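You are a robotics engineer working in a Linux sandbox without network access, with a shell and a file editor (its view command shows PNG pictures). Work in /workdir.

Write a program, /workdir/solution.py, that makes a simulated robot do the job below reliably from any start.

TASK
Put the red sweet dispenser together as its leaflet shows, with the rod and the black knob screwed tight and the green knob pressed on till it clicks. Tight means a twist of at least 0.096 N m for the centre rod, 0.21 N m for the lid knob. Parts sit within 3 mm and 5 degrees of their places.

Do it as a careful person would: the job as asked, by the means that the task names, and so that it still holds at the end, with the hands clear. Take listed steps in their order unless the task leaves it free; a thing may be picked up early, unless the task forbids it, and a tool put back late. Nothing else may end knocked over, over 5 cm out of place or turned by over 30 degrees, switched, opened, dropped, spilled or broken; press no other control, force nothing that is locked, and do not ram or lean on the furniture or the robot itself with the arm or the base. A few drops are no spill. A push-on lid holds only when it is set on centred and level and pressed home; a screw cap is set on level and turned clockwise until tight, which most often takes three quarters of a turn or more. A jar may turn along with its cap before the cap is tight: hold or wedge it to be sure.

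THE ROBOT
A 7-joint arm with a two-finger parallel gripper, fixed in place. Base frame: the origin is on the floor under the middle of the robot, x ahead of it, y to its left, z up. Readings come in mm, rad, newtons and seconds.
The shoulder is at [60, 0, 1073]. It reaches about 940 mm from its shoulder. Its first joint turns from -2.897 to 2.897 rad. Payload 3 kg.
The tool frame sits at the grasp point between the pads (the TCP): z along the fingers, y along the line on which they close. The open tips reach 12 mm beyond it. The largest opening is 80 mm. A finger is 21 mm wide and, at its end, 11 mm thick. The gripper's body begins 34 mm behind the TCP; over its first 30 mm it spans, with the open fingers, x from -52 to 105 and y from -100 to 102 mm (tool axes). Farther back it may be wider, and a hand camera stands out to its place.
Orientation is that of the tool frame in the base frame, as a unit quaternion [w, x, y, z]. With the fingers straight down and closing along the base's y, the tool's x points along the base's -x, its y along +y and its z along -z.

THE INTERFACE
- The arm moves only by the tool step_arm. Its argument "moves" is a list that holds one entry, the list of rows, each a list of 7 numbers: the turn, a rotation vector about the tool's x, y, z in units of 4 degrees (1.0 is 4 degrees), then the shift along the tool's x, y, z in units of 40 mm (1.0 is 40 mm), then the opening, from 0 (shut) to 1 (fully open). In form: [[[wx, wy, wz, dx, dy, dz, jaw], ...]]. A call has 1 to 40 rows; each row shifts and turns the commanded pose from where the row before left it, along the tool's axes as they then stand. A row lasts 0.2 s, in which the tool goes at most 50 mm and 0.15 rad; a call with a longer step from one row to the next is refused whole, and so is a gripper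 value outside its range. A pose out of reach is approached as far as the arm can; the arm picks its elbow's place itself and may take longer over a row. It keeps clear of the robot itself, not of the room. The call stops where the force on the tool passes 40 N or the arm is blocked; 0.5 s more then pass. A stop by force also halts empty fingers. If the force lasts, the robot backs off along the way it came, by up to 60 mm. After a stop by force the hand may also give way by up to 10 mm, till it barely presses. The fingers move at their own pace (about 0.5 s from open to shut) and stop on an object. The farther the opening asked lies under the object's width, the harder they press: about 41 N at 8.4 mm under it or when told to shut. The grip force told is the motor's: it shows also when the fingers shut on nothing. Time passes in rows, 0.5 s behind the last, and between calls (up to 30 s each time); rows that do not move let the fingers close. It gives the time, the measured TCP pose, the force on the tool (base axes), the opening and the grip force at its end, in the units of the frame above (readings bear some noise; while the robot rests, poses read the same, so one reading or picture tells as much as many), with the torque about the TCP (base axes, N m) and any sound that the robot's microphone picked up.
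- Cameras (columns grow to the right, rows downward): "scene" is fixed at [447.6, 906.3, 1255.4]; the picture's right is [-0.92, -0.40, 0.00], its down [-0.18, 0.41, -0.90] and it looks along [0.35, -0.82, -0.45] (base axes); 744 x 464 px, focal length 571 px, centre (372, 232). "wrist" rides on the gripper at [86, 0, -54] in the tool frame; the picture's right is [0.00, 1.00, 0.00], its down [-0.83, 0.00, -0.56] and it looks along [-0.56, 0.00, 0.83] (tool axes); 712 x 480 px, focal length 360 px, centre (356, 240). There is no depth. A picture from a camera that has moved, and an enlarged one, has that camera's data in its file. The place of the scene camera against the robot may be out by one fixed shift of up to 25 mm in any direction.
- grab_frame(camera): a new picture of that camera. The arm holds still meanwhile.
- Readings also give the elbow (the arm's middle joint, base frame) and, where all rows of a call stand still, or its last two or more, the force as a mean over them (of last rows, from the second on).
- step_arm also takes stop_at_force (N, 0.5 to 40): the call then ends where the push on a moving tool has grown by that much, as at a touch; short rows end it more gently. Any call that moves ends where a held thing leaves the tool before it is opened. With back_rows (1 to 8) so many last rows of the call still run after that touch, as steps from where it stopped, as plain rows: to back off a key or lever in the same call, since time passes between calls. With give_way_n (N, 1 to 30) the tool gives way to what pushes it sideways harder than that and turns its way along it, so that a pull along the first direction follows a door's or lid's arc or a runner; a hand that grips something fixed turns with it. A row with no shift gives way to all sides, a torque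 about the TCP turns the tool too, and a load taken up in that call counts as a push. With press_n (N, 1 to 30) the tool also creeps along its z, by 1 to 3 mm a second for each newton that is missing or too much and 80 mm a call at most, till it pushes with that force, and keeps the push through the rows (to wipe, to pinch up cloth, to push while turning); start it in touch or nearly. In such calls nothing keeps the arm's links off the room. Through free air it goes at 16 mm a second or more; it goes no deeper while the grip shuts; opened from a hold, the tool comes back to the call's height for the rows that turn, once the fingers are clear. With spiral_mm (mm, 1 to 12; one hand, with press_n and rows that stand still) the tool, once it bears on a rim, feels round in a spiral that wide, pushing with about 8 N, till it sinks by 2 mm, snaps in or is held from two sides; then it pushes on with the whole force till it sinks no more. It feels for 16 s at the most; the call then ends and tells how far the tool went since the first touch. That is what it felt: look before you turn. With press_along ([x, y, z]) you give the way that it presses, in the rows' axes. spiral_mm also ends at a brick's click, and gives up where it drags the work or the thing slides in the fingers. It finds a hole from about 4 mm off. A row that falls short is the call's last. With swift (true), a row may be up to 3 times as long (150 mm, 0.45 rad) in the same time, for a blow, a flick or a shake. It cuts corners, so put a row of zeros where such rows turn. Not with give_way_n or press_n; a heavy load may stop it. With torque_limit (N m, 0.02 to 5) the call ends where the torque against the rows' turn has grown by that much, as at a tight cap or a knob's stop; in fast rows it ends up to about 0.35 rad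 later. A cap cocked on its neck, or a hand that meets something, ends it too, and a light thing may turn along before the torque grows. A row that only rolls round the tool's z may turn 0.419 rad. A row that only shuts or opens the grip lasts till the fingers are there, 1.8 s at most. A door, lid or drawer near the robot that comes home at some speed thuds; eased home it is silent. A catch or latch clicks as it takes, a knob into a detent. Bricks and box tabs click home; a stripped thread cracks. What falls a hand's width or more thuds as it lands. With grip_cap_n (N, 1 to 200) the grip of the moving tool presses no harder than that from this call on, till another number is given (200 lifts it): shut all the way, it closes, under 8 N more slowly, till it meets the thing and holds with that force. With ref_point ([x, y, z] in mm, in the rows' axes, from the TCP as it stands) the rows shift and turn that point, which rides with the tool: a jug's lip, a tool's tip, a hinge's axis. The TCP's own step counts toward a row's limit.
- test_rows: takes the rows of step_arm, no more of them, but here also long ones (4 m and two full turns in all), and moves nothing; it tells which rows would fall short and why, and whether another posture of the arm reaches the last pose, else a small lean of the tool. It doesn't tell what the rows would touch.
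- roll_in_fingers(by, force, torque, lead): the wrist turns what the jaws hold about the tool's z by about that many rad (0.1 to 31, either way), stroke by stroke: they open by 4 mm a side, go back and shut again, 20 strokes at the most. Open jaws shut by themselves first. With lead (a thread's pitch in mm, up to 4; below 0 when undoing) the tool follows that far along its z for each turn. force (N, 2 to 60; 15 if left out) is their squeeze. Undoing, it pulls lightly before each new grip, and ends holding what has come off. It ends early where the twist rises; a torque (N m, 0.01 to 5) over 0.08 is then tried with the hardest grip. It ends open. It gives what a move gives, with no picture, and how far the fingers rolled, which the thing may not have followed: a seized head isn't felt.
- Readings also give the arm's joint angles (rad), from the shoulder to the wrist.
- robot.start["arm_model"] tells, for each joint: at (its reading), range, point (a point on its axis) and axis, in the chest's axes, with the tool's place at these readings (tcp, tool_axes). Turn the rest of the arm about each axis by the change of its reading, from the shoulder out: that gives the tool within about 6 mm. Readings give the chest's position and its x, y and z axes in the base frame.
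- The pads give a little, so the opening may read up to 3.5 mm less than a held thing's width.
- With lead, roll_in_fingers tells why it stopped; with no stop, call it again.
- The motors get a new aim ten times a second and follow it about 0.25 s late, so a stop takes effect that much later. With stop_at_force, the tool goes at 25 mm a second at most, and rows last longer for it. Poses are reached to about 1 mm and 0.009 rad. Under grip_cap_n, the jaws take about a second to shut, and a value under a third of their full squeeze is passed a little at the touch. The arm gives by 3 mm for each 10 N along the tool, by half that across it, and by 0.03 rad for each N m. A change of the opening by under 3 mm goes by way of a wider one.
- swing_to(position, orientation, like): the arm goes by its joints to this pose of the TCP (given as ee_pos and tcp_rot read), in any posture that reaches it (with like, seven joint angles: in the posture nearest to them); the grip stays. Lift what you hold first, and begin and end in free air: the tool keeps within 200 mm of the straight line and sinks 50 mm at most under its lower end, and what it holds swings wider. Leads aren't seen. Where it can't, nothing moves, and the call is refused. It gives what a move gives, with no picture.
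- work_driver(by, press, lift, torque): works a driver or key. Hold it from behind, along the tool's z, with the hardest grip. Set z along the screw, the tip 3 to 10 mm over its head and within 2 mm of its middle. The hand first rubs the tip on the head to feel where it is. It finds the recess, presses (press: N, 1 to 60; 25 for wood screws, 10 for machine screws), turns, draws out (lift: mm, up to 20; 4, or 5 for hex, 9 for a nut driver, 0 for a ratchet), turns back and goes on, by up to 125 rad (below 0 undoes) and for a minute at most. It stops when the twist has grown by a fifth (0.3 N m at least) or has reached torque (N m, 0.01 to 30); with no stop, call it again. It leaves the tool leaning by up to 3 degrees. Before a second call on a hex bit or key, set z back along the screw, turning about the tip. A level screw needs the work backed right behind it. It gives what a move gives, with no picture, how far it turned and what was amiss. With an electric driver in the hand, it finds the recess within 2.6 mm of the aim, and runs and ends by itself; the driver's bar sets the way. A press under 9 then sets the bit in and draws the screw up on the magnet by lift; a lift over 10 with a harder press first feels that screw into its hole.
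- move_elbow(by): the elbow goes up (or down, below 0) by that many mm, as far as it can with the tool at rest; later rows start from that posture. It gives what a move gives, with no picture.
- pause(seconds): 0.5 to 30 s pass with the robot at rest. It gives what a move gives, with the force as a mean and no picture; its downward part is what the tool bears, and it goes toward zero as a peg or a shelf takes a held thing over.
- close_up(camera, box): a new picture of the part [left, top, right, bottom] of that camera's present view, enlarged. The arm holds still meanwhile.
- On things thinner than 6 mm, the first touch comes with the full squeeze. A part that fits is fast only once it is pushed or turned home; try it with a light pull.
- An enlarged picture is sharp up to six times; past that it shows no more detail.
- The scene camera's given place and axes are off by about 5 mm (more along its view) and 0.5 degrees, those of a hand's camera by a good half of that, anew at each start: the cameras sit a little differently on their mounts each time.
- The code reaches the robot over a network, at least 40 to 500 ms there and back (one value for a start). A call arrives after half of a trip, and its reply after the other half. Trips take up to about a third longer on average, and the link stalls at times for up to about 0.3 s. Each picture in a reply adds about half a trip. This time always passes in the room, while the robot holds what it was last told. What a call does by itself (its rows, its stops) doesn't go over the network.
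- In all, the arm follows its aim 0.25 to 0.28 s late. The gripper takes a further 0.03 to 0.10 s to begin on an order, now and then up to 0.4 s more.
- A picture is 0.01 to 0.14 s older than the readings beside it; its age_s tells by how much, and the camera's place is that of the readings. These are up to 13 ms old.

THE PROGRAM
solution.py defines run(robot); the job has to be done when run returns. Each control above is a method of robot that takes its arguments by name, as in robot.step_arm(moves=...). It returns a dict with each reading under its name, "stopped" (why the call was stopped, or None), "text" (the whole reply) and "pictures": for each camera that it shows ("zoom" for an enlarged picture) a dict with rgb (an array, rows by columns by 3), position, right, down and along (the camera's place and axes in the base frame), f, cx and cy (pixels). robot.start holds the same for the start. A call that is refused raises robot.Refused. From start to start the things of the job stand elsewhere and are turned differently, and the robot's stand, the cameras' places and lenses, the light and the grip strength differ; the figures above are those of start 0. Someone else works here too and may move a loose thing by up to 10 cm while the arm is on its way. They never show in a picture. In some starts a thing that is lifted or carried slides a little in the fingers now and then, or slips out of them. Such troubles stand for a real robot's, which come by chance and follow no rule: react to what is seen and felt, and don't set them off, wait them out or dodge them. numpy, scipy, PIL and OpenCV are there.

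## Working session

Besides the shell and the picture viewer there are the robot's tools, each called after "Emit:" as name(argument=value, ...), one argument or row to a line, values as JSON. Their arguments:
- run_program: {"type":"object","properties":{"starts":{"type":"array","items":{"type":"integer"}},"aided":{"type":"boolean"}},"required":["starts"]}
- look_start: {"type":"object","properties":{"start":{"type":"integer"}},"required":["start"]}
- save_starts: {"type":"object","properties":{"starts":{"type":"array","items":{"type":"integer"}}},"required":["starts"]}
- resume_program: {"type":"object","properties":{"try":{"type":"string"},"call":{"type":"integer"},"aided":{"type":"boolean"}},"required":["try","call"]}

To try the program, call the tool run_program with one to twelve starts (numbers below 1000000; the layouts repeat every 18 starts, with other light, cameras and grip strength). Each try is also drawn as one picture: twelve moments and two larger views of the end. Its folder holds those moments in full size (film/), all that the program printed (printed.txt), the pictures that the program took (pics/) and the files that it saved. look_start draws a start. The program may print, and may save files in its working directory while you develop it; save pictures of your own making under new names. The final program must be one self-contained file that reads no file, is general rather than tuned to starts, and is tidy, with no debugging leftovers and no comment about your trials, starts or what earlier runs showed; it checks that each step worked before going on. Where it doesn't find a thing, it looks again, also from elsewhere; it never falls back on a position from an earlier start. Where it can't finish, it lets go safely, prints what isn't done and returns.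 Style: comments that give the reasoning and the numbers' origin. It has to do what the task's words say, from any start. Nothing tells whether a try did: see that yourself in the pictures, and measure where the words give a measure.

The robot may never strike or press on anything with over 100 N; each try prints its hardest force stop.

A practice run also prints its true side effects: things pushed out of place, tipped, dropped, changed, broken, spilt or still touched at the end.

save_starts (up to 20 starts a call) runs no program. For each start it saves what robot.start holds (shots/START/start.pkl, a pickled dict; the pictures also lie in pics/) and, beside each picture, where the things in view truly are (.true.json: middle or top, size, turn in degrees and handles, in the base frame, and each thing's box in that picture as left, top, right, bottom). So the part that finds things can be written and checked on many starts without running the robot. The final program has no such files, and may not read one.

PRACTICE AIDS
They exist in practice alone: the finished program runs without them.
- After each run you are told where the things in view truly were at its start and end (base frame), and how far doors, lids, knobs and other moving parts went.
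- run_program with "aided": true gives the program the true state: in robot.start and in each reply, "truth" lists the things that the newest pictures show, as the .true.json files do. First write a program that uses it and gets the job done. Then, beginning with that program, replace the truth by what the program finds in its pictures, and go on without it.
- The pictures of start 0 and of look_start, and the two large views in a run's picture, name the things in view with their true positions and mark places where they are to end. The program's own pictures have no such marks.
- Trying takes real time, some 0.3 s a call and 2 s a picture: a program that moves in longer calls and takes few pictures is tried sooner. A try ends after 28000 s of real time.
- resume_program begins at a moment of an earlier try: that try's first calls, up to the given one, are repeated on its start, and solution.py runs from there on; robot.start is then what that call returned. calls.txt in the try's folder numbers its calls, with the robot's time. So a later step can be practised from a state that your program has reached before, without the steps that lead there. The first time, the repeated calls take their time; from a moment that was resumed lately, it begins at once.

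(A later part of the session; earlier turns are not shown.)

```bash
cd /workdir; cat src/e_scene.py
```

```text
# ---------------------------------------------------------------- knowing where things are

TABLE_HEIGHT = 740.0    # a usual table; only the first guess, the pictures give the true height
BOARD_TOP = 12.0
LEVEL, FREE = np.array([3, 3, 0, 0, 0, 4]), np.array([4, 4, 4, 6, 6, 4])    # spreads for fit


class Part:
    """A part of the dispenser.

    width: the thickness of what the fingers grip; floor: the height on the part
    that their tips stay above; wall: the radius of the wall, if that is gripped.
    seat: its foot's place on the dispenser; entry: the height at which its foot
    first meets the dispenser. torque: what it is screwed to. sure: the lowest
    match that counts as seeing it.
    """

    def __init__(self, name, shape, width, floor, seat, entry, wall=0.0, torque=0.0, sure=0.6):
        self.name, self.shape, self.width, self.floor, self.wall = name, shape, width, floor, wall
        self.seat, self.entry, self.torque, self.sure = shift(*seat), entry, torque, sure


ROD_TOP = 231.5
# Seats and entries were felt with the parts themselves. The torques are a third over what is asked.
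PARTS = [
    Part("gear", GEAR, 24, 5, (0, 0, 66), STUD_TOP),
    Part("wheel", WHEEL, 36, 14, (0, 0, 71), STUD_TOP),
    Part("guard", GUARD, 48, 3, (0, 0, 87.5), STUD_TOP),
    Part("rod", ROD, 18, 84, (0, 0, 104), STUD_TOP, torque=0.14, sure=0.45),
    Part("drum", DRUM, 3, 94, (0, 0, 95.5), 104, wall=52.4, sure=0.45),
    Part("lid", LID, 39, 10, (0, 0, 200), ROD_TOP),
    Part("black knob", BLACK_KNOB, 30, 2, (0, 0, 224), ROD_TOP, torque=0.28, sure=0.5),
    Part("green knob", GREEN_KNOB, 34, 4, (*PIN, 60), 71.5, sure=0.5),
    Part("cup", CUP, 54, 15, (TRAY_RING[0] - 1.5, 0, 6), 12.4),
]


def spins(step, span=360):
    return [turn(z=a * DEG) for a in np.arange(-span / 2, span / 2 + (span < 360), step)]


def upright(shape, height=0.0):
    """The attitudes in which a thing can stand: only the guard and the board aren't round."""
    turns = spins(20) if shape is GUARD else spins(6, 180) if shape is BOARD else [np.eye(4)]
    return [shift(z=height) @ t for t in turns]


def spread(shape, sizes):
    return sizes * np.r_[np.ones(5), shape in (GUARD, BOARD)]


class Scene:
    """What is known of the table and the things on it, and the ways of looking at them."""

    def __init__(self, arm):
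        self.arm = arm
        self.places = {}        # shape: pose, for all that isn't in the hand or in the dispenser
        self.fitted = []        # the parts that are in their places
        self.load = None        # (shape, pose in the tool frame) of what the hand holds

    @property
    def site(self):
        return self.places[BASE]

    @property
    def assembly(self):
        return [BASE] + [part.shape for part in self.fitted]

    def things(self, *but):
        known = list(self.places.items()) + [(p.shape, self.site @ p.seat) for p in self.fitted]
        return [thing for thing in known if thing[0] not in but]

    def hiders(self, *but):
        held = [(self.load[0], self.arm.pose @ self.load[1])] if self.load else []
        return self.things(TABLE, SHELVING, *but) + [h for h in held if h[0] not in but]

    def go(self, goal):
        """Moves through free air."""
        points = hand_points(max(self.arm.width, 80 * self.arm.jaw))
        if self.load:
            hull = carry(self.load[1], self.load[0].hull)
            points = np.vstack([points, np.c_[hull, np.zeros(len(hull))]])
        way = route(self.arm.aim, goal, points, self.things())
        if way is None:
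            raise Setback("there is no free way")
        for poses, room in way:
            # Rows run straight, but let the elbow wander till a joint meets its end.
            # So where there is room the arm goes by its joints, into a known posture.
            try:
                arrived = room > 15 and self.arm.swing_to(poses[-1], joints(poses[-1]))
            except self.arm.robot.Refused:
                LOG("  swing refused", polar(poses[-1]))
                room = 0
            if room <= 15:
                arrived = self.arm.follow(poses, 45, 0.14, rest=1)
            if not arrived:
                raise Setback(self.arm.reply["stopped"] or "the arm fell short")

    # ---- where to look from

    def vantages(self, targets, distances):
        """Tool poses with 25 mm of air that have one of the targets just above the fingers."""
        poses = np.array([shift(*target) @ hand(bearing(target) + yaw * DEG, lean * DEG)
                          @ shift(*-carry(MOUNT, (0, -0.1 * distance, distance)))
                          for target in targets for distance in distances
                          for yaw in (-70, -35, 0, 35, 70) for lean in (-25, -12, 0, 15)])
        return poses[clearance(poses, hand_points(80), self.things()) > 25]

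    def sees(self, tool, points, *but):
        x, y, depth = carry(inverse(tool @ MOUNT), points).T
        framed = (abs(x) < 0.9 * depth) & (y > -0.6 * depth) & (y < 0.25 * depth)
        return framed & unhidden(points, carry(tool, MOUNT[:3, 3]), self.things(TABLE, *but))

    def effort(self, poses):
        """The way to these poses in mm, with a turn of 1 rad taken as 100 mm."""
        here = polar(self.arm.aim)
        return np.array([length((polar(p) - here) * (600, 1, 1, 100, 100, 100)) for p in poses])

    def table_spots(self, step):
        """Points on the free part of the table."""
        spots = self.places[TABLE][:3, 3] + grid(510, step)
        spots = spots[TABLE.distance(carry(inverse(self.places[TABLE]), spots)) < 1]
        for shape in (BASE, LEAFLET):
            if shape in self.places:
                spots = spots[shape.distance(carry(inverse(self.places[shape]), spots + 5 * UP)) > 8]
        return spots

    def survey(self):
        """Pictures that between them show nearly every spot of the table twice."""
        self.arm.grip(80)
        spots = self.table_spots(40) + 10 * UP
        targets = self.table_spots(170)
        poses = self.vantages(targets + np.random.uniform(-40, 40, targets.shape) * (1, 1, 0),
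                              (300, 420))
        seen = np.array([self.sees(p, spots) & (length(spots - carry(p, MOUNT[:3, 3])) < 520)
                         for p in poses])
        wanted, views = np.where(seen.any(0), 3.0, 0), []
        while len(views) < 6 and (seen @ wanted).max() > 0.06 * len(spots):
            k = np.argmax(seen @ wanted * (1 - self.effort(poses) / 2500))
            self.go(poses[k])
            views.append(self.arm.look())
            wanted[seen[k]] = np.where(wanted[seen[k]] > 1, 1, 0)
            seen[length(poses[:, :3, 3] - poses[k, :3, 3]) < 100] = False
        return views

    def look_at(self, shape, pose, others=(), distance=230):
        """Goes to where the thing shows best, from another side than in the other views."""
        middle = carry(pose, shape.middle)
        points = carry(pose, shape.hull[thinned(len(shape.hull), 40)])
        poses = self.vantages([middle], (distance + shape.radius / 2, 1.4 * distance))
        if not len(poses):
            raise Setback("there is no place to look from")
        rays = np.array([carry(p, MOUNT[:3, 3]) for p in poses]) - middle
        merit = (np.array([self.sees(p, points, shape).mean() for p in poses])
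                 - self.effort(poses) / 2500 - length(rays) / 800)
        for view in others:
            merit += np.minimum(length(unit(rays) - unit(view.eye - middle)), 0.5)
        self.go(poses[merit.argmax()])

    # ---- the dispenser and the furniture

    def reddest(self, views):
        """Where a column of the dispenser's size would be red in all views."""
        column = Shape(colour="red", core=[arc(r, z) for r in (25, 50) for z in (15, 45, 75, 95)])
        spots = (*SHOULDER[:2], TABLE_HEIGHT) + grid(900, 12)
        spots = spots[length((spots - SHOULDER)[:, :2]) < 900]
        return spots[np.prod([colour_share(column, np.eye(4), [view], spots, most=80)
                              for view in views], 0).argmax()]

    def find_dispenser(self):
        """Finds the dispenser from a high, drawn-in pose; returns the picture."""
        self.places = {TABLE: shift(600, 0, TABLE_HEIGHT + 140)}    # stands for all that is unknown
        scene = [View(self.arm.robot.start["pictures"]["scene"], np.zeros(6))]
        first = bearing(self.reddest(scene))
        for angle in [first, first, 0.0, 0.8, -0.8]:
            self.go(unpolar([angle, 400, TABLE_HEIGHT + 330, 0, 0, 0]))
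            view = self.arm.look()
            poses = [shift(*self.reddest(scene + [view]))]
            score, site = best_match(BASE, [poses[0] @ s for s in spins(5)], [view], grid(42, 3), 2)
            if score > 0.55:
                self.places = {BASE: fit(BASE, site, [view], LEVEL, windows=(4, 3, 2, 2))}
                return view
            scene = []
        raise Setback("the dispenser isn't to be seen")

    def find_furniture(self, views):
        """The dispenser faces the table's front, and the leaflet stands somewhere behind it."""
        steps = np.arange(-150, 151, 3)[:, None]
        table = best_match(TABLE_FRONT, [self.site @ s for s in spins(1, 40)], views,
                           steps * self.site[:3, 0], 4)[1]
        table = fit(TABLE_FRONT, table, views, np.array([6, 0, 0, 0, 0, 2]), windows=(6, 4, 3))
        table = best_match(TABLE_SIDES, [table], views, 2 * steps * table[:3, 1], 4)[1]
        table = fit(TABLE_SIDES, table, views, np.array([0, 6, 0, 0, 0, 0]), windows=(5, 4, 3))
        self.places[TABLE] = self.places[SHELVING] = table
        cards = [table @ shift(100) @ s @ turn(y=LEAFLET_LEAN) for s in spins(2, 40)]
        score, card = best_match(LEAFLET, cards, views, grid(200, 6), 4)
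        if score > 0.6:
            self.places[LEAFLET] = fit(LEAFLET, card, views, FREE / 2, windows=(6, 4, 3))

    def measure_dispenser(self):
        """Close pictures from five sides give its pose and the camera's offset on the hand."""
        views = []
        for yaw, lean, back, height in [(0, -20, 30, 220), (85, 0, 0, 140), (0, 0, 0, 140),
                                        (-85, 0, 0, 140), (0, 25, 0, 160)]:
            goal = (shift(*self.site[:3, 3]) @ turn(z=bearing(self.site[:3, 3]))
                    @ shift(-back, 0, height) @ hand(yaw * DEG, lean * DEG))
            if clearance([goal], hand_points(80), self.things())[0] > 10:
                self.go(goal)
                views.append(self.arm.look())
                if len(views) == 1:
                    self.places[BASE] = best_match(BASE, [self.site @ s for s in spins(2, 16)],
                                                   views, grid(15, 1.5), 1)[1]
        for _ in range(2):
            self.places[BASE] = calibrate(self.site, views)
        scores = [match(BASE, self.site, [view], slack=0.5)[0] for view in views]
        LOG("calibrated", show(self.site), self.arm.error[:3], self.arm.error[3:] / DEG, np.array(scores))
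        SNAP(self, "calibrated", None, views, self.site)
        if len(views) < 4 or min(scores) < 0.6:
            raise Setback("the pictures of the dispenser don't agree")
        self.places[TABLE][2, 3] = self.site[2, 3]
        return views

    def track_dispenser(self, views):
        """The match and pose of the dispenser, which stands loose and may have been pushed."""
        def refined(site):
            hiders = [(p.shape, site @ p.seat) for p in self.fitted] + self.hiders(*self.assembly)
            site = fit(BASE, site, views, np.array([2, 2, 0, 0, 0, 1]), hiders)
            return match(BASE, site, views, slack=0.5, hiders=hiders)[0], site

        best = first = refined(self.site)
        for reach, step, turns in [(8, 1, spins(4, 16)), (111, 3, spins(4, 64))]:
            if best[0] < 0.6:
                rough = best_match(BASE, [self.site @ s for s in turns], views, grid(reach, step),
                                   0.7 * step, self.hiders(*self.assembly), 200)[1]
                other = refined(refined(rough)[1])
                best = other if other[0] > best[0] + 0.1 else best
        LOG("  site %.2f %.2f" % (first[0], best[0]), show(inverse(self.site) @ best[1])[[0, 1, 5]])
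        return best

    # ---- loose things

    def is_free(self, shape, pose):
        """Whether the thing could be there without reaching into another."""
        points = carry(pose, np.vstack([shape.hull, shape.middle]))
        return all(other.distance(carry(inverse(place), points)).min() > -5
                   for other, place in self.things(shape))

    def candidates(self, shape, views, near=None):
        """(match, pose) of the likeliest places where the thing stands, best first."""
        spots = self.table_spots(8)
        if near is not None:
            spots = spots[length((spots - near[:3, 3])[:, :2]) < 125]
        rough = search(shape, upright(shape), views, spots)
        if shape not in (BOARD, DRUM) and BOARD in self.places:
            board = self.places[BOARD]
            on_board = spots[BOARD.distance(carry(inverse(board), spots)) < 1]
            rough = search(shape, upright(shape, BOARD_TOP), views, on_board)[:3] + rough
        found, hiders = [], self.hiders(shape)
        for pose in itertools.islice((p for p in rough if self.is_free(shape, p)), 7):
            turns = spins(5, 20) if shape in (GUARD, BOARD) else [np.eye(4)]
            pose = best_match(shape, [pose @ t for t in turns], views, grid(7.5, 1.5), 1.2, hiders)[1]
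            pose = fit(shape, pose, views, spread(shape, LEVEL), hiders, (2.5, 2, 1.5))
            found.append((match(shape, pose, views, slack=1.2, hiders=hiders)[0], pose))
        return sorted(found, key=lambda f: -f[0])

    def note_all(self, views):
        """Notes every loose thing. Those with a colour come first: they can't be mistaken."""
        loose = [p.shape for p in PARTS if p not in self.fitted]
        for shape in sorted([BOARD] + loose, key=lambda s: (s.colour is None, s is BLACK_KNOB)):
            found = self.candidates(shape, views)
            LOG("  noted", NAMES[shape], [(round(s, 2), show(inverse(self.site) @ p)[:3].round().tolist()) for s, p in found[:2]])
            if found and found[0][0] > 0.35:
                self.places[shape] = found[0][1]
            else:
                self.places.pop(shape, None)

    def rest_pose(self, shape, pose, views):
        """The match and pose of a free fit; a thing that stands level on something is held to that."""
        hiders = self.hiders(shape)
        pose = fit(shape, pose, views, spread(shape, FREE), hiders, (3, 2, 1.5, 1, 0.8, 0.6))
        LOG("  free", show(inverse(self.site) @ pose))
        for height in self.site[2, 3] + np.array([0, BOARD_TOP]):
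            if tilt(pose) < 6 * DEG and abs(pose[2, 3] - height) < 3:
                pose = shift(*pose[:2, 3], height) @ turn(z=heading(pose))
                pose = fit(shape, pose, views, spread(shape, LEVEL), hiders)
        return match(shape, pose, views, slack=0.7, hiders=hiders)[0], pose

    def any_attitude(self, shape, pose, views):
        """The best match near pose with the thing's axis pointing any way."""
        middle = carry(pose, shape.middle)
        axes = [turn(z=a) @ turn(y=slant) for slant in np.arange(0, 181, 15) * DEG
                for a in np.linspace(0, 2 * np.pi, max(1, int(24 * np.sin(slant))), endpoint=False)]
        shifts = np.vstack([grid(12, 3) + z * UP for z in range(-6, 16, 3)])
        poses = [shift(*middle) @ axis @ shift(*-shape.middle) for axis in axes]
        return self.rest_pose(shape, best_match(shape, poses, views, shifts, 2, most=60)[1], views)

    def inspect(self, part):
        """Measures the part from two sides; tells whether it was found near its last place."""
        shape, pose = part.shape, self.places[part.shape]
        self.arm.grip(80)
        self.look_at(shape, pose)
        views = [self.arm.look()]
        found = self.candidates(shape, views, pose)
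        stayed = match(shape, pose, views, grid(4, 1), 1.2, self.hiders(shape)).max()
        if found and found[0][0] > stayed + 0.1:
            pose = self.places[shape] = found[0][1]
        self.look_at(shape, pose, views)
        views.append(self.arm.look(carry(pose, shape.middle), shape.radius + 25))
        pose = best_match(shape, [pose], views, grid(8, 1), 1.0, self.hiders(shape))[1]
        score, pose = self.rest_pose(shape, pose, views)
        if score < part.sure + 0.15:
            score, pose = max((score, pose), self.any_attitude(shape, pose, views), key=lambda f: f[0])
        SNAP(self, "inspect", part, views, pose)
        LOG("inspect", part.name, round(stayed, 2), round(score, 2), show(inverse(self.site) @ pose))
        if score > part.sure:
            self.places[shape] = pose
        return score > part.sure

    def locate(self, part):
        for _ in range(3):
            for _ in range(2):
                if part.shape in self.places and self.inspect(part):
                    return self.places[part.shape]
            self.note_all(self.survey())
        raise Setback("it isn't to be seen")
```

```bash
cd /workdir; cat src/f_job.py
```

```text
# ---------------------------------------------------------------- the job

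PITCH = 1.25        # both threads are M8
FINGER_ROOM = 9.0   # between each open finger and the part on the way down
HOVER = 50.0        # above the grip: the fingertips are then clear of the tallest stud
GIVE = 0.3          # mm for each N along the tool, from the data sheet


def raised(tools, by):
    """Tool poses moved upward, but square to the closing line so that the fingers pass the part."""
    tools = np.array(tools)
    closing = tools[..., :3, 1]
    tools[..., :3, 3] += by * unit(UP - closing * closing[..., 2:])
    return tools


class Job(Scene):
    """Picks the parts up one by one and puts them in their places."""

    # ---- choosing grips

    def awkwardness(self, poses, opening, obstacles, rises, least=0.5):
        """For tool poses and those above them: 0 with room all round, infinite where they don't fit."""
        poses = np.array(poses)
        points = hand_points(opening)
        body, fingers = points[:len(HAND)], points[len(HAND):]
        around = [o for o in obstacles if o[0] is not TABLE]
        cost = 0.1 * abs(posture(poses)[2])
        for rise in rises:
            live = np.flatnonzero(np.isfinite(cost))
            if not len(live):
                break
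            above = raised(poses[live], rise)
            rooms = np.array([clearance(above, body, obstacles), clearance(above, fingers, around),
                              clearance(above, fingers, [(TABLE, self.places[TABLE])])])
            cramped = (1 - rooms[:2] / [[20], [8]]).clip(0).sum(0) / len(rises)
            cost[live] += np.where(rooms.min(0) > least, 2 * cramped, np.inf)
        return cost

    def best_seating(self, part, grip, least=0.5):
        """(cost, pose, room for a clockwise stroke) of the part's best turn in its seat."""
        seats = [self.site @ part.seat @ s for s in ([np.eye(4)] if part.shape is GUARD else spins(10))]
        cost = self.awkwardness(np.array(seats) @ grip, part.width + 8, self.things(part.shape),
                                (0, part.entry - part.seat[2, 3] + 8, HOVER, HOVER + 25), least)
        strokes = np.cumprod([np.roll(np.isfinite(cost), k) for k in range(1, 31)], 0).sum(0) * 10 * DEG
        if part.torque:
            # A screw may be let go only once it has caught, so its first stroke should be long.
            cost = np.where(strokes > 2, cost + 0.5 * (300 * DEG - strokes), np.inf)
        return cost.min(), seats[cost.argmin()], strokes[cost.argmin()]

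    def best_parking(self, part, grip):
        """(cost, pose) for standing the part on a free spot of the table near the dispenser."""
        shape, spots = part.shape, self.table_spots(40)
        room = np.min([other.distance(carry(inverse(place), spots + 5 * UP))
                       for other, place in self.things(TABLE, shape)], 0) - shape.hull[:, 0].max()
        inside = (abs(carry(inverse(self.places[TABLE]), spots)[:, :2]) < TABLE.boxes[0, 1, :2] - 90).all(1)
        merit = np.where(inside & (room > 10), room.clip(max=60) - 0.1 * length(spots - self.site[:3, 3]), -1e3)
        stands = [shift(*spots[k]) @ s for k in np.argsort(-merit)[:8] for s in spins(20)]
        cost = self.awkwardness(np.array(stands) @ grip, part.width + 8, self.things(shape), (0, HOVER))
        return cost.min(), stands[cost.argmin()]

    def choose_grip(self, part, pose):
        """The tool's pose on the part that suits both where it is and where it goes.

        The hand leans about the line on which its fingers close, which a round
        grip allows. Where no grip leads to the seat, one that leads to a better
        place on the table will do.
        """
        for ending in (self.best_seating, self.best_parking):
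            best = (np.inf, None)
            for lean in sorted(np.arange(-45, 46, 5) * DEG, key=abs):
                height = part.floor + 1.5 + 11.5 * np.cos(lean) + 10.5 * abs(np.sin(lean))
                leaning = abs(lean) * (5 if part.torque else 1.5)
                for wall in {part.wall, -part.wall} if leaning < best[0] else ():
                    grips = np.array(spins(10)) @ shift(0, wall, height) @ hand(0, lean)
                    cost = leaning + self.awkwardness(pose @ grips, part.width + 2 * FINGER_ROOM,
                                                      self.things(part.shape), (0, 20, HOVER))
                    for k in np.argsort(cost)[:len(cost) if part.shape is GUARD else 1]:
                        if cost[k] < best[0]:
                            total = cost[k] + ending(part, grips[k])[0]
                            best = min(best, (total, grips[k]), key=lambda b: b[0])
            LOG("grip", ending.__name__, round(best[0], 2), best[1] is not None and polar(pose @ best[1]) / (DEG, 1, 1, DEG, DEG, DEG))
            if best[1] is not None:
                return best[1]
        raise Setback("no grip suits it")

    # ---- holding

    def holds(self, part):
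        """The pads give by up to 3.5 mm; shut on nothing they read 0."""
        return max(part.width - 4.5, 0.8) < self.arm.width < part.width + 3

    def pick_up(self, part):
        arm, shape = self.arm, part.shape
        pose = self.places[shape]
        grip = self.choose_grip(part, pose)
        self.go(raised(pose @ grip, HOVER))
        # A last look, in case it was moved while the arm was on its way.
        views = [arm.look(carry(pose, shape.middle), shape.radius + 15)]
        hiders = self.hiders(shape)
        seen = best_match(shape, [pose], views, grid(6, 0.5), 0.5, hiders)[1]
        seen = fit(shape, seen, views, spread(shape, LEVEL / 2), hiders, (1, 0.8, 0.6, 0.6))
        score = match(shape, seen, views, slack=0.6, hiders=hiders)[0]
        SNAP(self, "last look", part, views, seen)
        LOG("last look", round(score, 2), show(inverse(pose) @ seen)[[0, 1, 5]], TRUE(part, seen))
        if score < part.sure:
            raise Setback("it isn't where it was")
        pose = self.places[shape] = seen
        arm.grip(part.width + 2 * FINGER_ROOM)
        arm.follow([raised(pose @ grip, 25), pose @ grip], 4, stop_at_force=5)
        if apart(arm.pose, pose @ grip) > 3:
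            LOG("  met", show(inverse(pose @ grip) @ arm.pose), arm.force)
            raise Setback("the fingers met something")
        arm.grip(0)
        LOG("gripped", arm.width, arm.reply["grip_force"], arm.force, show(inverse(pose @ grip) @ arm.pose))
        if not self.holds(part):
            raise Setback("the fingers didn't shut on it")
        # The fingers centre what they grip.
        held = inverse(arm.pose) @ pose
        self.load = (shape, shift(y=-carry(held, grip[:3, 3])[1]) @ held)
        del self.places[shape]
        self.check_load(part)
        if not arm.follow([shift(z=40) @ arm.aim], 5, stop_at_force=10):
            raise Setback("it didn't come up freely")

    def check_load(self, part):
        """Looks whether the part has slid in the fingers; returns the picture."""
        arm, shape = self.arm, part.shape
        if not self.holds(part):
            raise Setback("it slipped out of the fingers")
        view = arm.look(carry(arm.pose @ self.load[1], shape.middle), shape.radius + 60)

        def refined(pose):
            pose = fit(shape, pose, [view], spread(shape, FREE / 2), windows=(1.5, 1.2, 1, 0.8, 0.6, 0.6))
            return match(shape, pose, [view], slack=0.4)[0], pose

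        pose = arm.pose @ self.load[1]
        SNAP(self, "load", part, [view], pose)
        before, near = match(shape, pose, [view], slack=0.4)[0], refined(pose)
        # Between two pads it mainly shifts along them and pivots.
        pivots = [arm.pose @ turn(y=a * DEG) @ self.load[1] for a in range(-30, 31, 2)]
        shifts = grid(14, 1, arm.pose[:3, 0], arm.pose[:3, 2])
        far = refined(refined(best_match(shape, pivots, [view], shifts, 0.6)[1])[1])
        score, seen = far if far[0] > near[0] + 0.08 else near
        LOG("  in hand %.2f %.2f %.2f" % (before, near[0], far[0]), show(inverse(arm.pose) @ seen @ inverse(self.load[1])).round(1), TRUE(part, seen, arm.pose), "SLID" * int(score > before + 0.12))
        if score > before + 0.12:
            self.load = (shape, inverse(arm.pose) @ seen)
        return view

    def let_go(self, part):
        """Opens just enough for the narrow well, and draws the hand up."""
        arm = self.arm
        if arm.jaw == 0:
            arm.grip(part.width + 8)
        self.load = None
        arm.follow([raised(arm.aim, HOVER)], 5, stop_at_force=8)
        arm.grip(80)

    def set_down(self, part):
        """Stands the held part on the table, to be gripped anew."""
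        arm = self.arm
        self.check_load(part)
        grip = inverse(self.load[1])
        cost, stand = self.best_parking(part, grip)
        if not np.isfinite(cost):
            raise Setback("there is no place to put it down")
        self.go(shift(z=25) @ stand @ grip)
        arm.follow([shift(z=5) @ stand @ grip], 4, stop_at_force=4)
        arm.follow([shift(z=-8) @ arm.aim], 1, stop_at_force=3)
        self.places[part.shape] = stand
        self.let_go(part)

    # ---- putting in

    def foot(self):
        """The held part's foot, in the dispenser's frame."""
        return carry(inverse(self.site) @ self.arm.pose, self.load[1][:3, 3])

    def move(self, part, poses, *steps, **options):
        """Follows poses with the part in the hand; tells whether nothing stopped it."""
        whole = self.arm.follow(poses, *steps, **options)
        if not self.holds(part):
            raise Setback("it slipped out of the fingers")
        return whole

    def bring(self, part):
        """Holds the part just over its seat, level and centred; returns the room for a stroke."""
        for _ in range(5):
            held, site = self.load[1], self.site
            # The hand's model has margins of 2 mm and more, which a slide may use up.
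            cost, seat, stroke = self.best_seating(part, inverse(held), least=-1.5)
            if not np.isfinite(cost):
                raise Setback("it can't be put in as it is held")
            self.go(shift(z=part.entry - part.seat[2, 3] + 10) @ seat @ inverse(held))
            score, seen = self.track_dispenser([self.check_load(part)])
            if score > 0.5 and apart(site, seen) > 1.5:
                self.places[BASE] = seen
            if self.load[1] is held and self.site is site:
                return stroke
        raise Setback("it keeps sliding in the fingers")

    def centre(self, part, place):
        """Brings the foot over this place, 2 mm above the entry.

        Only by shifts: a turn, however small, would leave the hand up to half a degree off.
        """
        for height in (4, 3, 2):
            miss = np.r_[place, part.entry + height] - self.foot()
            self.move(part, [shift(*self.site[:3, :3] @ miss) @ self.arm.aim], 2, stop_at_force=5)
            LOG("  centred", self.foot())

    def lower(self, part, height, step, force):
        """Lowers the foot to this height, or till it bears on something; returns its height."""
        self.move(part, [shift(z=height - self.foot()[2]) @ self.arm.aim], step, stop_at_force=force)
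        LOG("  lowered", self.foot(), self.arm.force, bool(self.arm.reply["stopped"]))
        return self.foot()[2]

    def press(self, part, force, rows, **options):
        """Pushes straight down, however the hand leans; returns the foot's height."""
        self.move(part, [self.arm.aim], rest=rows, press_n=force,
                  press_along=(-self.arm.aim[2, :3]).tolist(), **options)
        LOG("  press", force, options, self.foot(), self.arm.force, self.arm.reply["moment"], self.arm.reply["stopped"], EXTRA(self.arm.reply))
        return self.foot()[2]

    def ease(self, part):
        """Takes the push off."""
        self.move(part, [shift(z=GIVE * max(self.arm.force[2], 0)) @ self.arm.aim], 1)

    def find_snag(self, part):
        """Lifts the part off what it bears on; returns the level direction from its axis to that.

        The place follows from how the force and the torque on the tool change.
        """
        arm = self.arm
        self.press(part, 3.5, 6)
        tool, foot = arm.pose[:3, 3], carry(arm.pose, self.load[1][:3, 3])
        force, moment = arm.force, np.array(arm.reply["moment"])
        self.move(part, [shift(z=4) @ arm.aim], 2, rest=3)
        force, moment = force - arm.force, 1000 * (moment - arm.reply["moment"])
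        snag = tool + np.cross(force, moment) / max(force @ force, 1)
        snag += force * (foot - snag)[2] / max(force[2], 1)
        LOG("  snag", force, (self.site[:3, :3].T @ (snag - foot)).round(), self.foot())
        return unit((self.site[:3, :3].T @ (snag - foot))[:2])

    def is_down(self, part):
        return self.foot()[2] < part.seat[2, 3] + 1.8

    def slide_on(self, part):
        """For the parts that chamfers guide over the post, the rod or into the ring."""
        depth = part.seat[2, 3]
        self.centre(part, part.seat[:2, 3])
        self.lower(part, depth - 2, 1.5, 5)
        for options in ({}, {}, {"spiral_mm": 3}):
            if part.shape is GUARD and self.foot()[2] < depth + 5:
                self.clear_keys(part)
            if not self.is_down(part):
                self.press(part, 8, 12, **options)
        return self.is_down(part)

    def clear_keys(self, part):
        """Two keys, 3 mm high, leave the guard 4 degrees each way: it is turned off the one it is on."""
        for _ in range(4):
            if not self.is_down(part):
                side = np.sign(self.find_snag(part)[1])
                axis = shift(*carry(self.arm.pose, self.load[1][:3, 3]))
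                self.move(part, [axis @ turn(z=side * 4 * DEG) @ inverse(axis) @ self.arm.aim], 2, 0.02)
                self.lower(part, part.seat[2, 3] - 2, 0.8, 4)

    def sink_drum(self, part):
        """Its recess has half a mm of play and no chamfer: it is moved away from where it snags."""
        place, depth = part.seat[:2, 3], part.seat[2, 3]
        for _ in range(8):
            self.centre(part, place)
            if self.lower(part, depth - 2, 0.6, 3) < depth + 4:
                if not self.is_down(part):
                    self.press(part, 6, 8)
                return self.is_down(part)
            place = self.foot()[:2]
            place = place - 0.7 * self.find_snag(part)
        return False

    def snap_on(self, part):
        """Presses till the click and no harder, since a hard push also pries it sideways."""
        arm = self.arm
        arm.heard = ""
        self.centre(part, part.seat[:2, 3])
        self.lower(part, part.seat[2, 3] - 3, 0.8, 5)
        for force, options in [(8, {}), (12, {"spiral_mm": 3}), (20, {})]:
            if "snap" not in arm.heard:
                self.press(part, force, 8, **options)
        return "snap" in arm.heard

    def start_thread(self, part, stroke):
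        """Turns the part onto its stud in one stroke, then tries it with a light pull."""
        arm = self.arm
        self.centre(part, part.seat[:2, 3])
        self.lower(part, part.entry - 4, 0.8, 4)
        self.press(part, 4, 6)
        axis = shift(*carry(arm.pose, self.load[1][:3, 3]))
        stroke = min(stroke, ROLL_LIMITS[1] - 0.3 - arm.reply["joint angles"][6])
        turned = [axis @ shift(z=-PITCH * a / 2 / np.pi) @ turn(z=-a) @ inverse(axis) @ arm.aim
                  for a in np.linspace(0, stroke, 38)[1:]]
        self.move(part, turned, turn_step=0.145, press_n=4, press_along=(-arm.aim[2, :3]).tolist())
        LOG("  stroke", stroke, self.foot(), arm.force, arm.reply["stopped"], arm.reply["moment"])
        self.ease(part)
        start = arm.aim
        fast = not self.move(part, [shift(z=5) @ start], 0.4, stop_at_force=3)
        LOG("  pull", self.foot(), arm.force, fast)
        if fast:
            self.move(part, [start], 1)
        return fast

    def tighten(self, part):
        """Rolls the started part in the upright hand till the twist is reached."""
        arm = self.arm
        axis = carry(inverse(self.site) @ arm.pose, self.load[1][:3, 3])
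        arm.grip(part.width + 12)
        self.load = None
        arm.follow([self.site @ shift(*axis + (part.floor + 13) * UP)
                    @ hand(heading(inverse(self.site) @ arm.aim @ DOWN))], 2)
        for _ in range(6):
            arm.take(arm.robot.roll_in_fingers(by=31, force=15, torque=part.torque, lead=PITCH))
            arm.jaw = arm.width / 80
            LOG("  roll", show(inverse(self.site) @ arm.pose @ DOWN), arm.reply["stopped"], EXTRA(arm.reply), arm.reply["time"])
            if "rose to the torque" in (arm.reply["stopped"] or ""):
                return
        raise Setback("it doesn't get tight")

    def insert(self, part):
        """Puts the held part in, lifting it off and looking anew where it doesn't go."""
        for _ in range(3):
            stroke = self.bring(part)
            if part.torque:
                if self.start_thread(part, stroke):
                    return self.tighten(part)
            elif {DRUM: self.sink_drum, GREEN_KNOB: self.snap_on}.get(part.shape, self.slide_on)(part):
                return self.ease(part)
            LOG("  AGAIN")
            self.move(part, [shift(z=part.entry + 10 - self.foot()[2]) @ self.arm.aim], 3, stop_at_force=6)
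            self.check_load(part)
        raise Setback("it doesn't go in")

    def is_seated(self, part):
        """Looks whether the part sits within 2.5 mm and 4 degrees, if need be from a second side."""
        shape, views = part.shape, []
        self.places[shape] = self.site @ part.seat
        for _ in range(2):
            if views:
                self.look_at(shape, self.places[shape], views)
            views.append(self.arm.look())
            score, site = self.track_dispenser(views)
            if score > 0.5:
                self.places[BASE] = site
            seat, hiders = self.site @ part.seat, self.hiders(shape)
            SNAP(self, "seated", part, views, seat)
            pose = fit(shape, seat, views, spread(shape, FREE / 2), hiders, (3, 2, 1.5, 1, 0.8, 0.6))
            score = match(shape, pose, views, slack=0.7, hiders=hiders)[0]
            LOG("seated", part.name, round(score, 2), show(inverse(seat) @ pose), TRUE(part, pose), self.arm.reply["time"])
            if score > part.sure and apart(pose, seat) < 2.5 and length(rotvec(inverse(seat) @ pose)) < 4.5 * DEG:
                del self.places[shape]
                return True
        return False

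    def recover(self, part):
        """Brings the hand back to free air, empty."""
        arm = self.arm
        if self.load and self.holds(part):
            return self.set_down(part)
        if self.load:
            self.places[part.shape] = shift(*(arm.pose @ self.load[1])[:2, 3], self.site[2, 3])
        self.load = None
        arm.grip(arm.width + 10)
        self.let_go(part)

    def put_in(self, part):
        for attempt in range(4):
            try:
                if attempt:
                    self.recover(part)
                self.locate(part)
                self.pick_up(part)
                self.insert(part)
                self.let_go(part)
                if self.is_seated(part):
                    return self.fitted.append(part)
                raise Setback("it isn't in its place")
            except Setback as setback:
                LOG("SETBACK", part.name, setback, self.arm.width, show(inverse(self.site) @ self.arm.pose)[:3], self.arm.reply["time"])
                trouble = setback
        raise trouble

    def work(self):
        self.arm.grip(80)
        first = self.find_dispenser()
        self.find_furniture([first])
        self.measure_dispenser()
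        views = [first] + self.survey()
        self.find_furniture(views)
        LOG("furniture", show(inverse(self.site) @ self.places[TABLE]), LEAFLET in self.places and show(inverse(self.site) @ self.places[LEAFLET]))
        self.note_all(views)
        for part in PARTS:
            self.put_in(part)


def run(robot):
    job = Job(Arm(robot))
    try:
        job.work()
    except Setback as trouble:
        print("Not done:", ", ".join(p.name for p in PARTS if p not in job.fitted), "-", trouble)
    else:
        print("The dispenser is put together.")
```

```bash
cd /workdir; cat my/debug.py my/dev.py; ls runs my
```

```text
np.set_printoptions(precision=2, suppress=True, linewidth=200, legacy="1.25")
_log = open("log.txt", "w")
def LOG(*a): print(*a, file=_log, flush=True)
def show(T): return np.r_[T[:3, 3], rotvec(T) / DEG]
def EXTRA(r): return [l[:150] for l in r['text'].split('\n') if l.split(':')[0] not in ('time','ee_pos','tcp_rot','force','moment','grip_width','grip_force','joint angles','elbow','chest position','chest axes','mean force','truth','stops so far','elbow') and not l.startswith(('joints allow','stopped'))]
NAMES = {p.shape: p.name for p in PARTS} | {BOARD: "board"}
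import pickle as _pickle
_snaps = open("snaps.pkl", "wb")
_truth = {}
_TN = {'gear': 'drive gear', 'wheel': 'portion wheel', 'guard': 'guard plate', 'drum': 'dispenser drum', 'lid': 'dispenser lid', 'cup': 'catch cup', 'rod': 'centre rod', 'black knob': 'lid knob', 'green knob': 'turning knob'}
_H = {'gear': 20, 'wheel': 26, 'guard': 15, 'drum': 110, 'lid': 24, 'cup': 34, 'rod': 127.5, 'black knob': 20, 'green knob': 24}
_View_init = View.__init__
def _init(self, picture, error, opening=None):
    _View_init(self, picture, error, opening)
    self.key = (np.array(picture["position"]), picture["f"], picture["cx"], opening)
View.__init__ = _init
class _Spy:
    def __init__(self, robot): self._r = robot; self.start = robot.start; self.Refused = robot.Refused; self.n = 0
    def __getattr__(self, name):
        def call(**k):
            r = getattr(self._r, name)(**k); self.n += 1
            if name == "step_arm" and "press_n" in k and not _truth.get("_said"): LOG("keys", list(r)); _truth["_said"] = 1
            if r.get("pictures") and r.get("truth"):
                _s = _truth.get('_said'); _truth.clear(); _truth['_said'] = _s; t = r["truth"]; t = t.get("things", t) if isinstance(t, dict) else t
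                _truth.update({x["name"]: x for x in t if isinstance(x, dict) and "name" in x})
            if any(w in r["text"].lower() for w in ("sound", "heard", "thud", "click", "crack")) or (r.get("stopped") and "changed by as much" not in r["stopped"]):
                LOG("    [%d %s]" % (self.n, name), r.get("stopped"), EXTRA(r))
            return r
        return call
def TRUE(part, pose, axes=np.eye(4)):
    t = _truth.get(_TN[part.name])
    if not t: return "-"
    mid = carry(pose, (-12 * (part.shape is GUARD), 0, _H[part.name] / 2))
    return "true" + str((axes[:3, :3].T @ (np.array(t["centre"]) - mid)).round(1)) + (" tilt %s" % t["tilt"] if t.get("tilt") else "")
def SNAP(job, tag, part, views, pose):
    _pickle.dump(dict(tag=tag, part=part and part.name, views=[v.key for v in views], pose=pose, error=job.arm.error.copy(), tool=job.arm.pose,
        places={NAMES.get(s, "base" if s is BASE else "table" if s is TABLE else "leaflet" if s is LEAFLET else "shelving"): p for s, p in job.places.items()},
        fitted=[p.name for p in job.fitted], load=job.load and job.load[1], truth=dict(_truth), call=job.arm.robot.n), _snaps); _snaps.flush()
_run = run
def run(robot):
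    _run(_Spy(robot))
import glob,sys,os,json
for _f in sorted(glob.glob('/workdir/src/*.py')): exec(compile(open(_f).read(),_f,'exec'))
np.set_printoptions(precision=2,suppress=True,linewidth=170)
def load(p):
    p=p[:-4] if p.endswith('.png') else p
    d=json.load(open(p+'.json')); d={k:(np.array(v) if isinstance(v,list) else v) for k,v in d.items()}
    d['rgb']=cv2.imread(p+'.png')[:,:,::-1].copy(); return d
def overlay(view,things,k=1,hiders=(),mask=True):
    im=cv2.resize(view.image[:,:,::-1],None,fx=k,fy=k,interpolation=cv2.INTER_CUBIC).clip(0,255)
    im=(255*(im/255)**.65).astype(np.uint8)
    if mask:
        cs,_=cv2.findContours(cv2.resize(view.free,None,fx=k,fy=k,interpolation=cv2.INTER_NEAREST),cv2.RETR_LIST,cv2.CHAIN_APPROX_NONE); cv2.drawContours(im,cs,-1,(255,0,255),1)
    for sh,T in things:
        p,n=visible_edges(sh,T,view,hiders,200)
        for q in view.project(carry(T,p)):
            if abs(q).max()<3000: cv2.circle(im,(int(((q[0]+.5)*k-.5)*16),int(((q[1]+.5)*k-.5)*16)),13,(255,255,0),-1,cv2.LINE_AA,4)
    return im
def montage(ims,cols,out='/workdir/my/t1.png',w=620):
    ims=[cv2.resize(i,(w,int(w*480/712)),interpolation=cv2.INTER_AREA) for i in ims]
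    while len(ims)%cols: ims.append(ims[0]*0)
    cv2.imwrite(out,np.vstack([np.hstack(ims[i:i+cols]) for i in range(0,len(ims),cols)]))
def show(T): return np.r_[T[:3,3],rotvec(T)/DEG]
def resid(shape_edges,base_shape,T,views,w=0.8,hiders=()):
    """per-curve radial / vertical correction"""
    for e in shape_edges:
        sh=Shape(edges=[e],tubes=base_shape.tubes,boxes=base_shape.boxes,opaque=base_shape.opaque); A=[];b=[];W=[];N=0
        for v in views:
            p,t=sh.edges(carry(inverse(T),v.eye),9999)
            if not len(p): continue
            s=v.shows(carry(T,p))
            for o,oT in hiders: s&=~o.hides(carry(inverse(oT)@T,p),carry(inverse(oT),v.eye))
            p,t=p[s],t[s]
            if len(p)<3: continue
            n=v.normals(carry(T,p),t@T[:3,:3].T); at=v.project(carry(T,p)); sc=v.scale(T[:3,3])
            m,wt=nearest_edges(v,at,n,max(1.5,w*sc)); out=np.cross(t,UP)
            A.append(np.array([((v.project(carry(T,p+d))-at)*n).sum(1) for d in (out,UP,np.array([1,0,0]),np.array([0,1,0]))]).T/sc); b.append(m/sc); W.append(wt); N+=len(p)
        if not A: continue
        A,b,W=np.vstack(A),np.concatenate(b),np.concatenate(W); x=np.zeros(4)
        for i in range(10):
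            ww=W/(1+((b-A@x)/.2)**2)**2; x=np.linalg.solve((A.T*ww)@A+.3*np.eye(4),(A.T*ww)@b)
        print('  curve',e[0][0],'dr,dz,dx,dy',x,'mad %.2f'%np.median(abs(b-A@x)),'w %.2f'%W.mean(),N)
_B={0:(694,81,-90),2:(363,477,-45),9:(544,81,-90),14:(644,31,-90)}
_P={0:(838,-143,-83),1:(699,-182,-77),2:(620,339,-46),3:(437,-602,-134),4:(742,157,-48),5:(551,454,-53),6:(605,397,-42),7:(634,397,-44),8:(552,294,-45),9:(633,-155,-90),10:(633,351,-54),11:(610,377,-20),12:(591,423,-41),13:(620,357,-55),14:(738,-230,-85),15:(503,419,-59),16:(537,500,-45),17:(317,-466,-125)}
def truth(i):
    t={}
    for f in glob.glob(f'/workdir/shots/{i}/pics/*.true.json'):
        for x in json.load(open(f))['things']: t[x['name']]=x
    b=_B.get(i) or (*t['dispenser base']['centre'][:2],t['dispenser base']['yaw'])
    out={'site':shift(b[0],b[1],740)@turn(z=(b[2]+90)*DEG)@shift(39.5,23.5),'peg board':shift(*_P[i][:2],740)@turn(z=_P[i][2]*DEG)}
    for n,x in t.items():
        if n not in('dispenser base','peg board'):
            T=shift(*x['centre'][:2],x['foot_top_z'][0])@turn(z=(x['yaw']+90)*DEG)
            out[n]=T@shift(12) if n=='guard plate' else T
    return out
def stage1(i,err):
    d='/workdir/runs/%s_start%d/'%('010' if i<9 else '011',i)
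    F=sorted(glob.glob(d+'pics/*_wrist.png'))[1:]
    return [View(load(f),err,80) for f in F]
def resid2(curves,solid,items,w=0.8,dof=(1,1,0,0)):
    """items: (pose, view, hiders); per-curve correction over all of them"""
    for e in curves:
        sh=Shape(edges=[e],tubes=solid.tubes,boxes=solid.boxes,opaque=solid.opaque); A=[];b=[];W=[]
        for T,v,hiders in items:
            p,t=sh.edges(carry(inverse(T),v.eye),9999)
            if not len(p): continue
            s=v.shows(carry(T,p))
            for o,oT in hiders: s&=~o.hides(carry(inverse(oT)@T,p),carry(inverse(oT),v.eye))
            p,t=p[s],t[s]
            if len(p)<3: continue
            n=v.normals(carry(T,p),t@T[:3,:3].T); at=v.project(carry(T,p)); sc=v.scale(T[:3,3])
            m,wt=nearest_edges(v,at,n,max(1.5,w*sc)); out=np.cross(t,UP)
            A.append(np.array([((v.project(carry(T,p+d))-at)*n).sum(1) for d in (out,UP,np.array([1,0,0]),np.array([0,1,0]))]).T/sc*dof); b.append(m/sc); W.append(wt)
        if not A: continue
        A,b,W=np.vstack(A),np.concatenate(b),np.concatenate(W); x=np.zeros(4)
        for i in range(10):
            ww=W/(1+((b-A@x)/.25)**2)**2; x=np.linalg.solve((A.T*ww)@A+.3*np.eye(4),(A.T*ww)@b)
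        print('  curve',e[0][0],'dr,dz,dx,dy',x,'mad %.2f'%np.median(abs(b-A@x)),'w %.2f'%W.mean(),len(W))
LOG=print
NAMES = {p.shape: p.name for p in PARTS} | {BOARD: "board"}
TNAMES={'drive gear':GEAR,'portion wheel':WHEEL,'guard plate':GUARD,'dispenser drum':DRUM,'dispenser lid':LID,'catch cup':CUP,'centre rod':ROD,'lid knob':BLACK_KNOB,'turning knob':GREEN_KNOB,'peg board':BOARD}
np.set_printoptions(legacy='1.25')
import pickle
SNAP=lambda *a:None; TRUE=lambda *a:''
SHAPES={v:k for k,v in NAMES.items()}|{'base':BASE,'table':TABLE,'leaflet':LEAFLET,'shelving':SHELVING}
PART={p.name:p for p in PARTS}
def snaps(d,tag=None,part=None):
    out=[]; f=open(d+'/snaps.pkl','rb'); J=None
    while True:
        try: s=pickle.load(f)
        except Exception: break
        s['dir']=d
        if (tag is None or s['tag']==tag) and (part is None or s['part']==part): out.append(s)
    return out
_J={}
def views_of(s):
    d=s['dir']
    if d not in _J: _J[d]=[(f[:-5],json.load(open(f))) for f in sorted(glob.glob(d+'/pics/*.json')) if 'true' not in f and 'scene' not in f]
    out=[]
    for pos,f,cx,op in s['views']:
        n=min(_J[d],key=lambda j:length(np.array(j[1]['position'])-pos)+abs(j[1]['f']-f)+abs(j[1]['cx']-cx))[0]
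        v=View(load(n),s['error'].copy() if not out else out[0].error,op); v.name=n; out.append(v)
    return out
def job_of(s):
    class A: pass
    a=A(); a.pose=a.aim=s['tool']; a.error=s['error']; J=Job(a)
    J.places={SHAPES[k]:v for k,v in s['places'].items()}; J.fitted=[PART[n] for n in s['fitted']]
    J.load=None if s['load'] is None else (PART[s['part']].shape,s['load']); return J
my:
basefit.py
build.sh
cals.pkl
debug.py
dev.py
err1.npy
fit0.py
geo.py
lib0.py
m_scene0.png
m_scene1.png
m_wrist0.png
m_wrist1.png
mont.py
partfit.py
quiet.py
refine.py
t1.png
t10.py
t11.py
t12.py
t13.py
t14.py
t15.py
t2.png
t20.py
t21.py
t22.py
t23.py
t24.py
t3.py
t4.py
t5.py
t6.py
t7.py
t8.py
t9.py
t_base.py
t_base2.py
t_parts.py
tile.py
x1.npy
x1.py
x2.py
x3.py
x4.py
x5.py

runs:
002_start0
003_start1
004_start1
005_start1
006_start1
007_start1
008_start1
009_start1
010_start0
010_start1
010_start2
010_start3
010_start4
010_start5
010_start6
010_start7
010_start8
011_start10
011_start11
011_start12
011_start13
011_start14
011_start15
011_start16
011_start17
011_start9
012_start1
013_start1
013_start14
013_start15
013_start2
013_start3
013_start4
013_start8
013_start9
014_start8
015_start8
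015_start9
016_start8
017_start0
017_start1
017_start14
017_start15
017_start16
017_start17
017_start2
017_start3
017_start4
017_start5
017_start8
017_start9
018_start16
```

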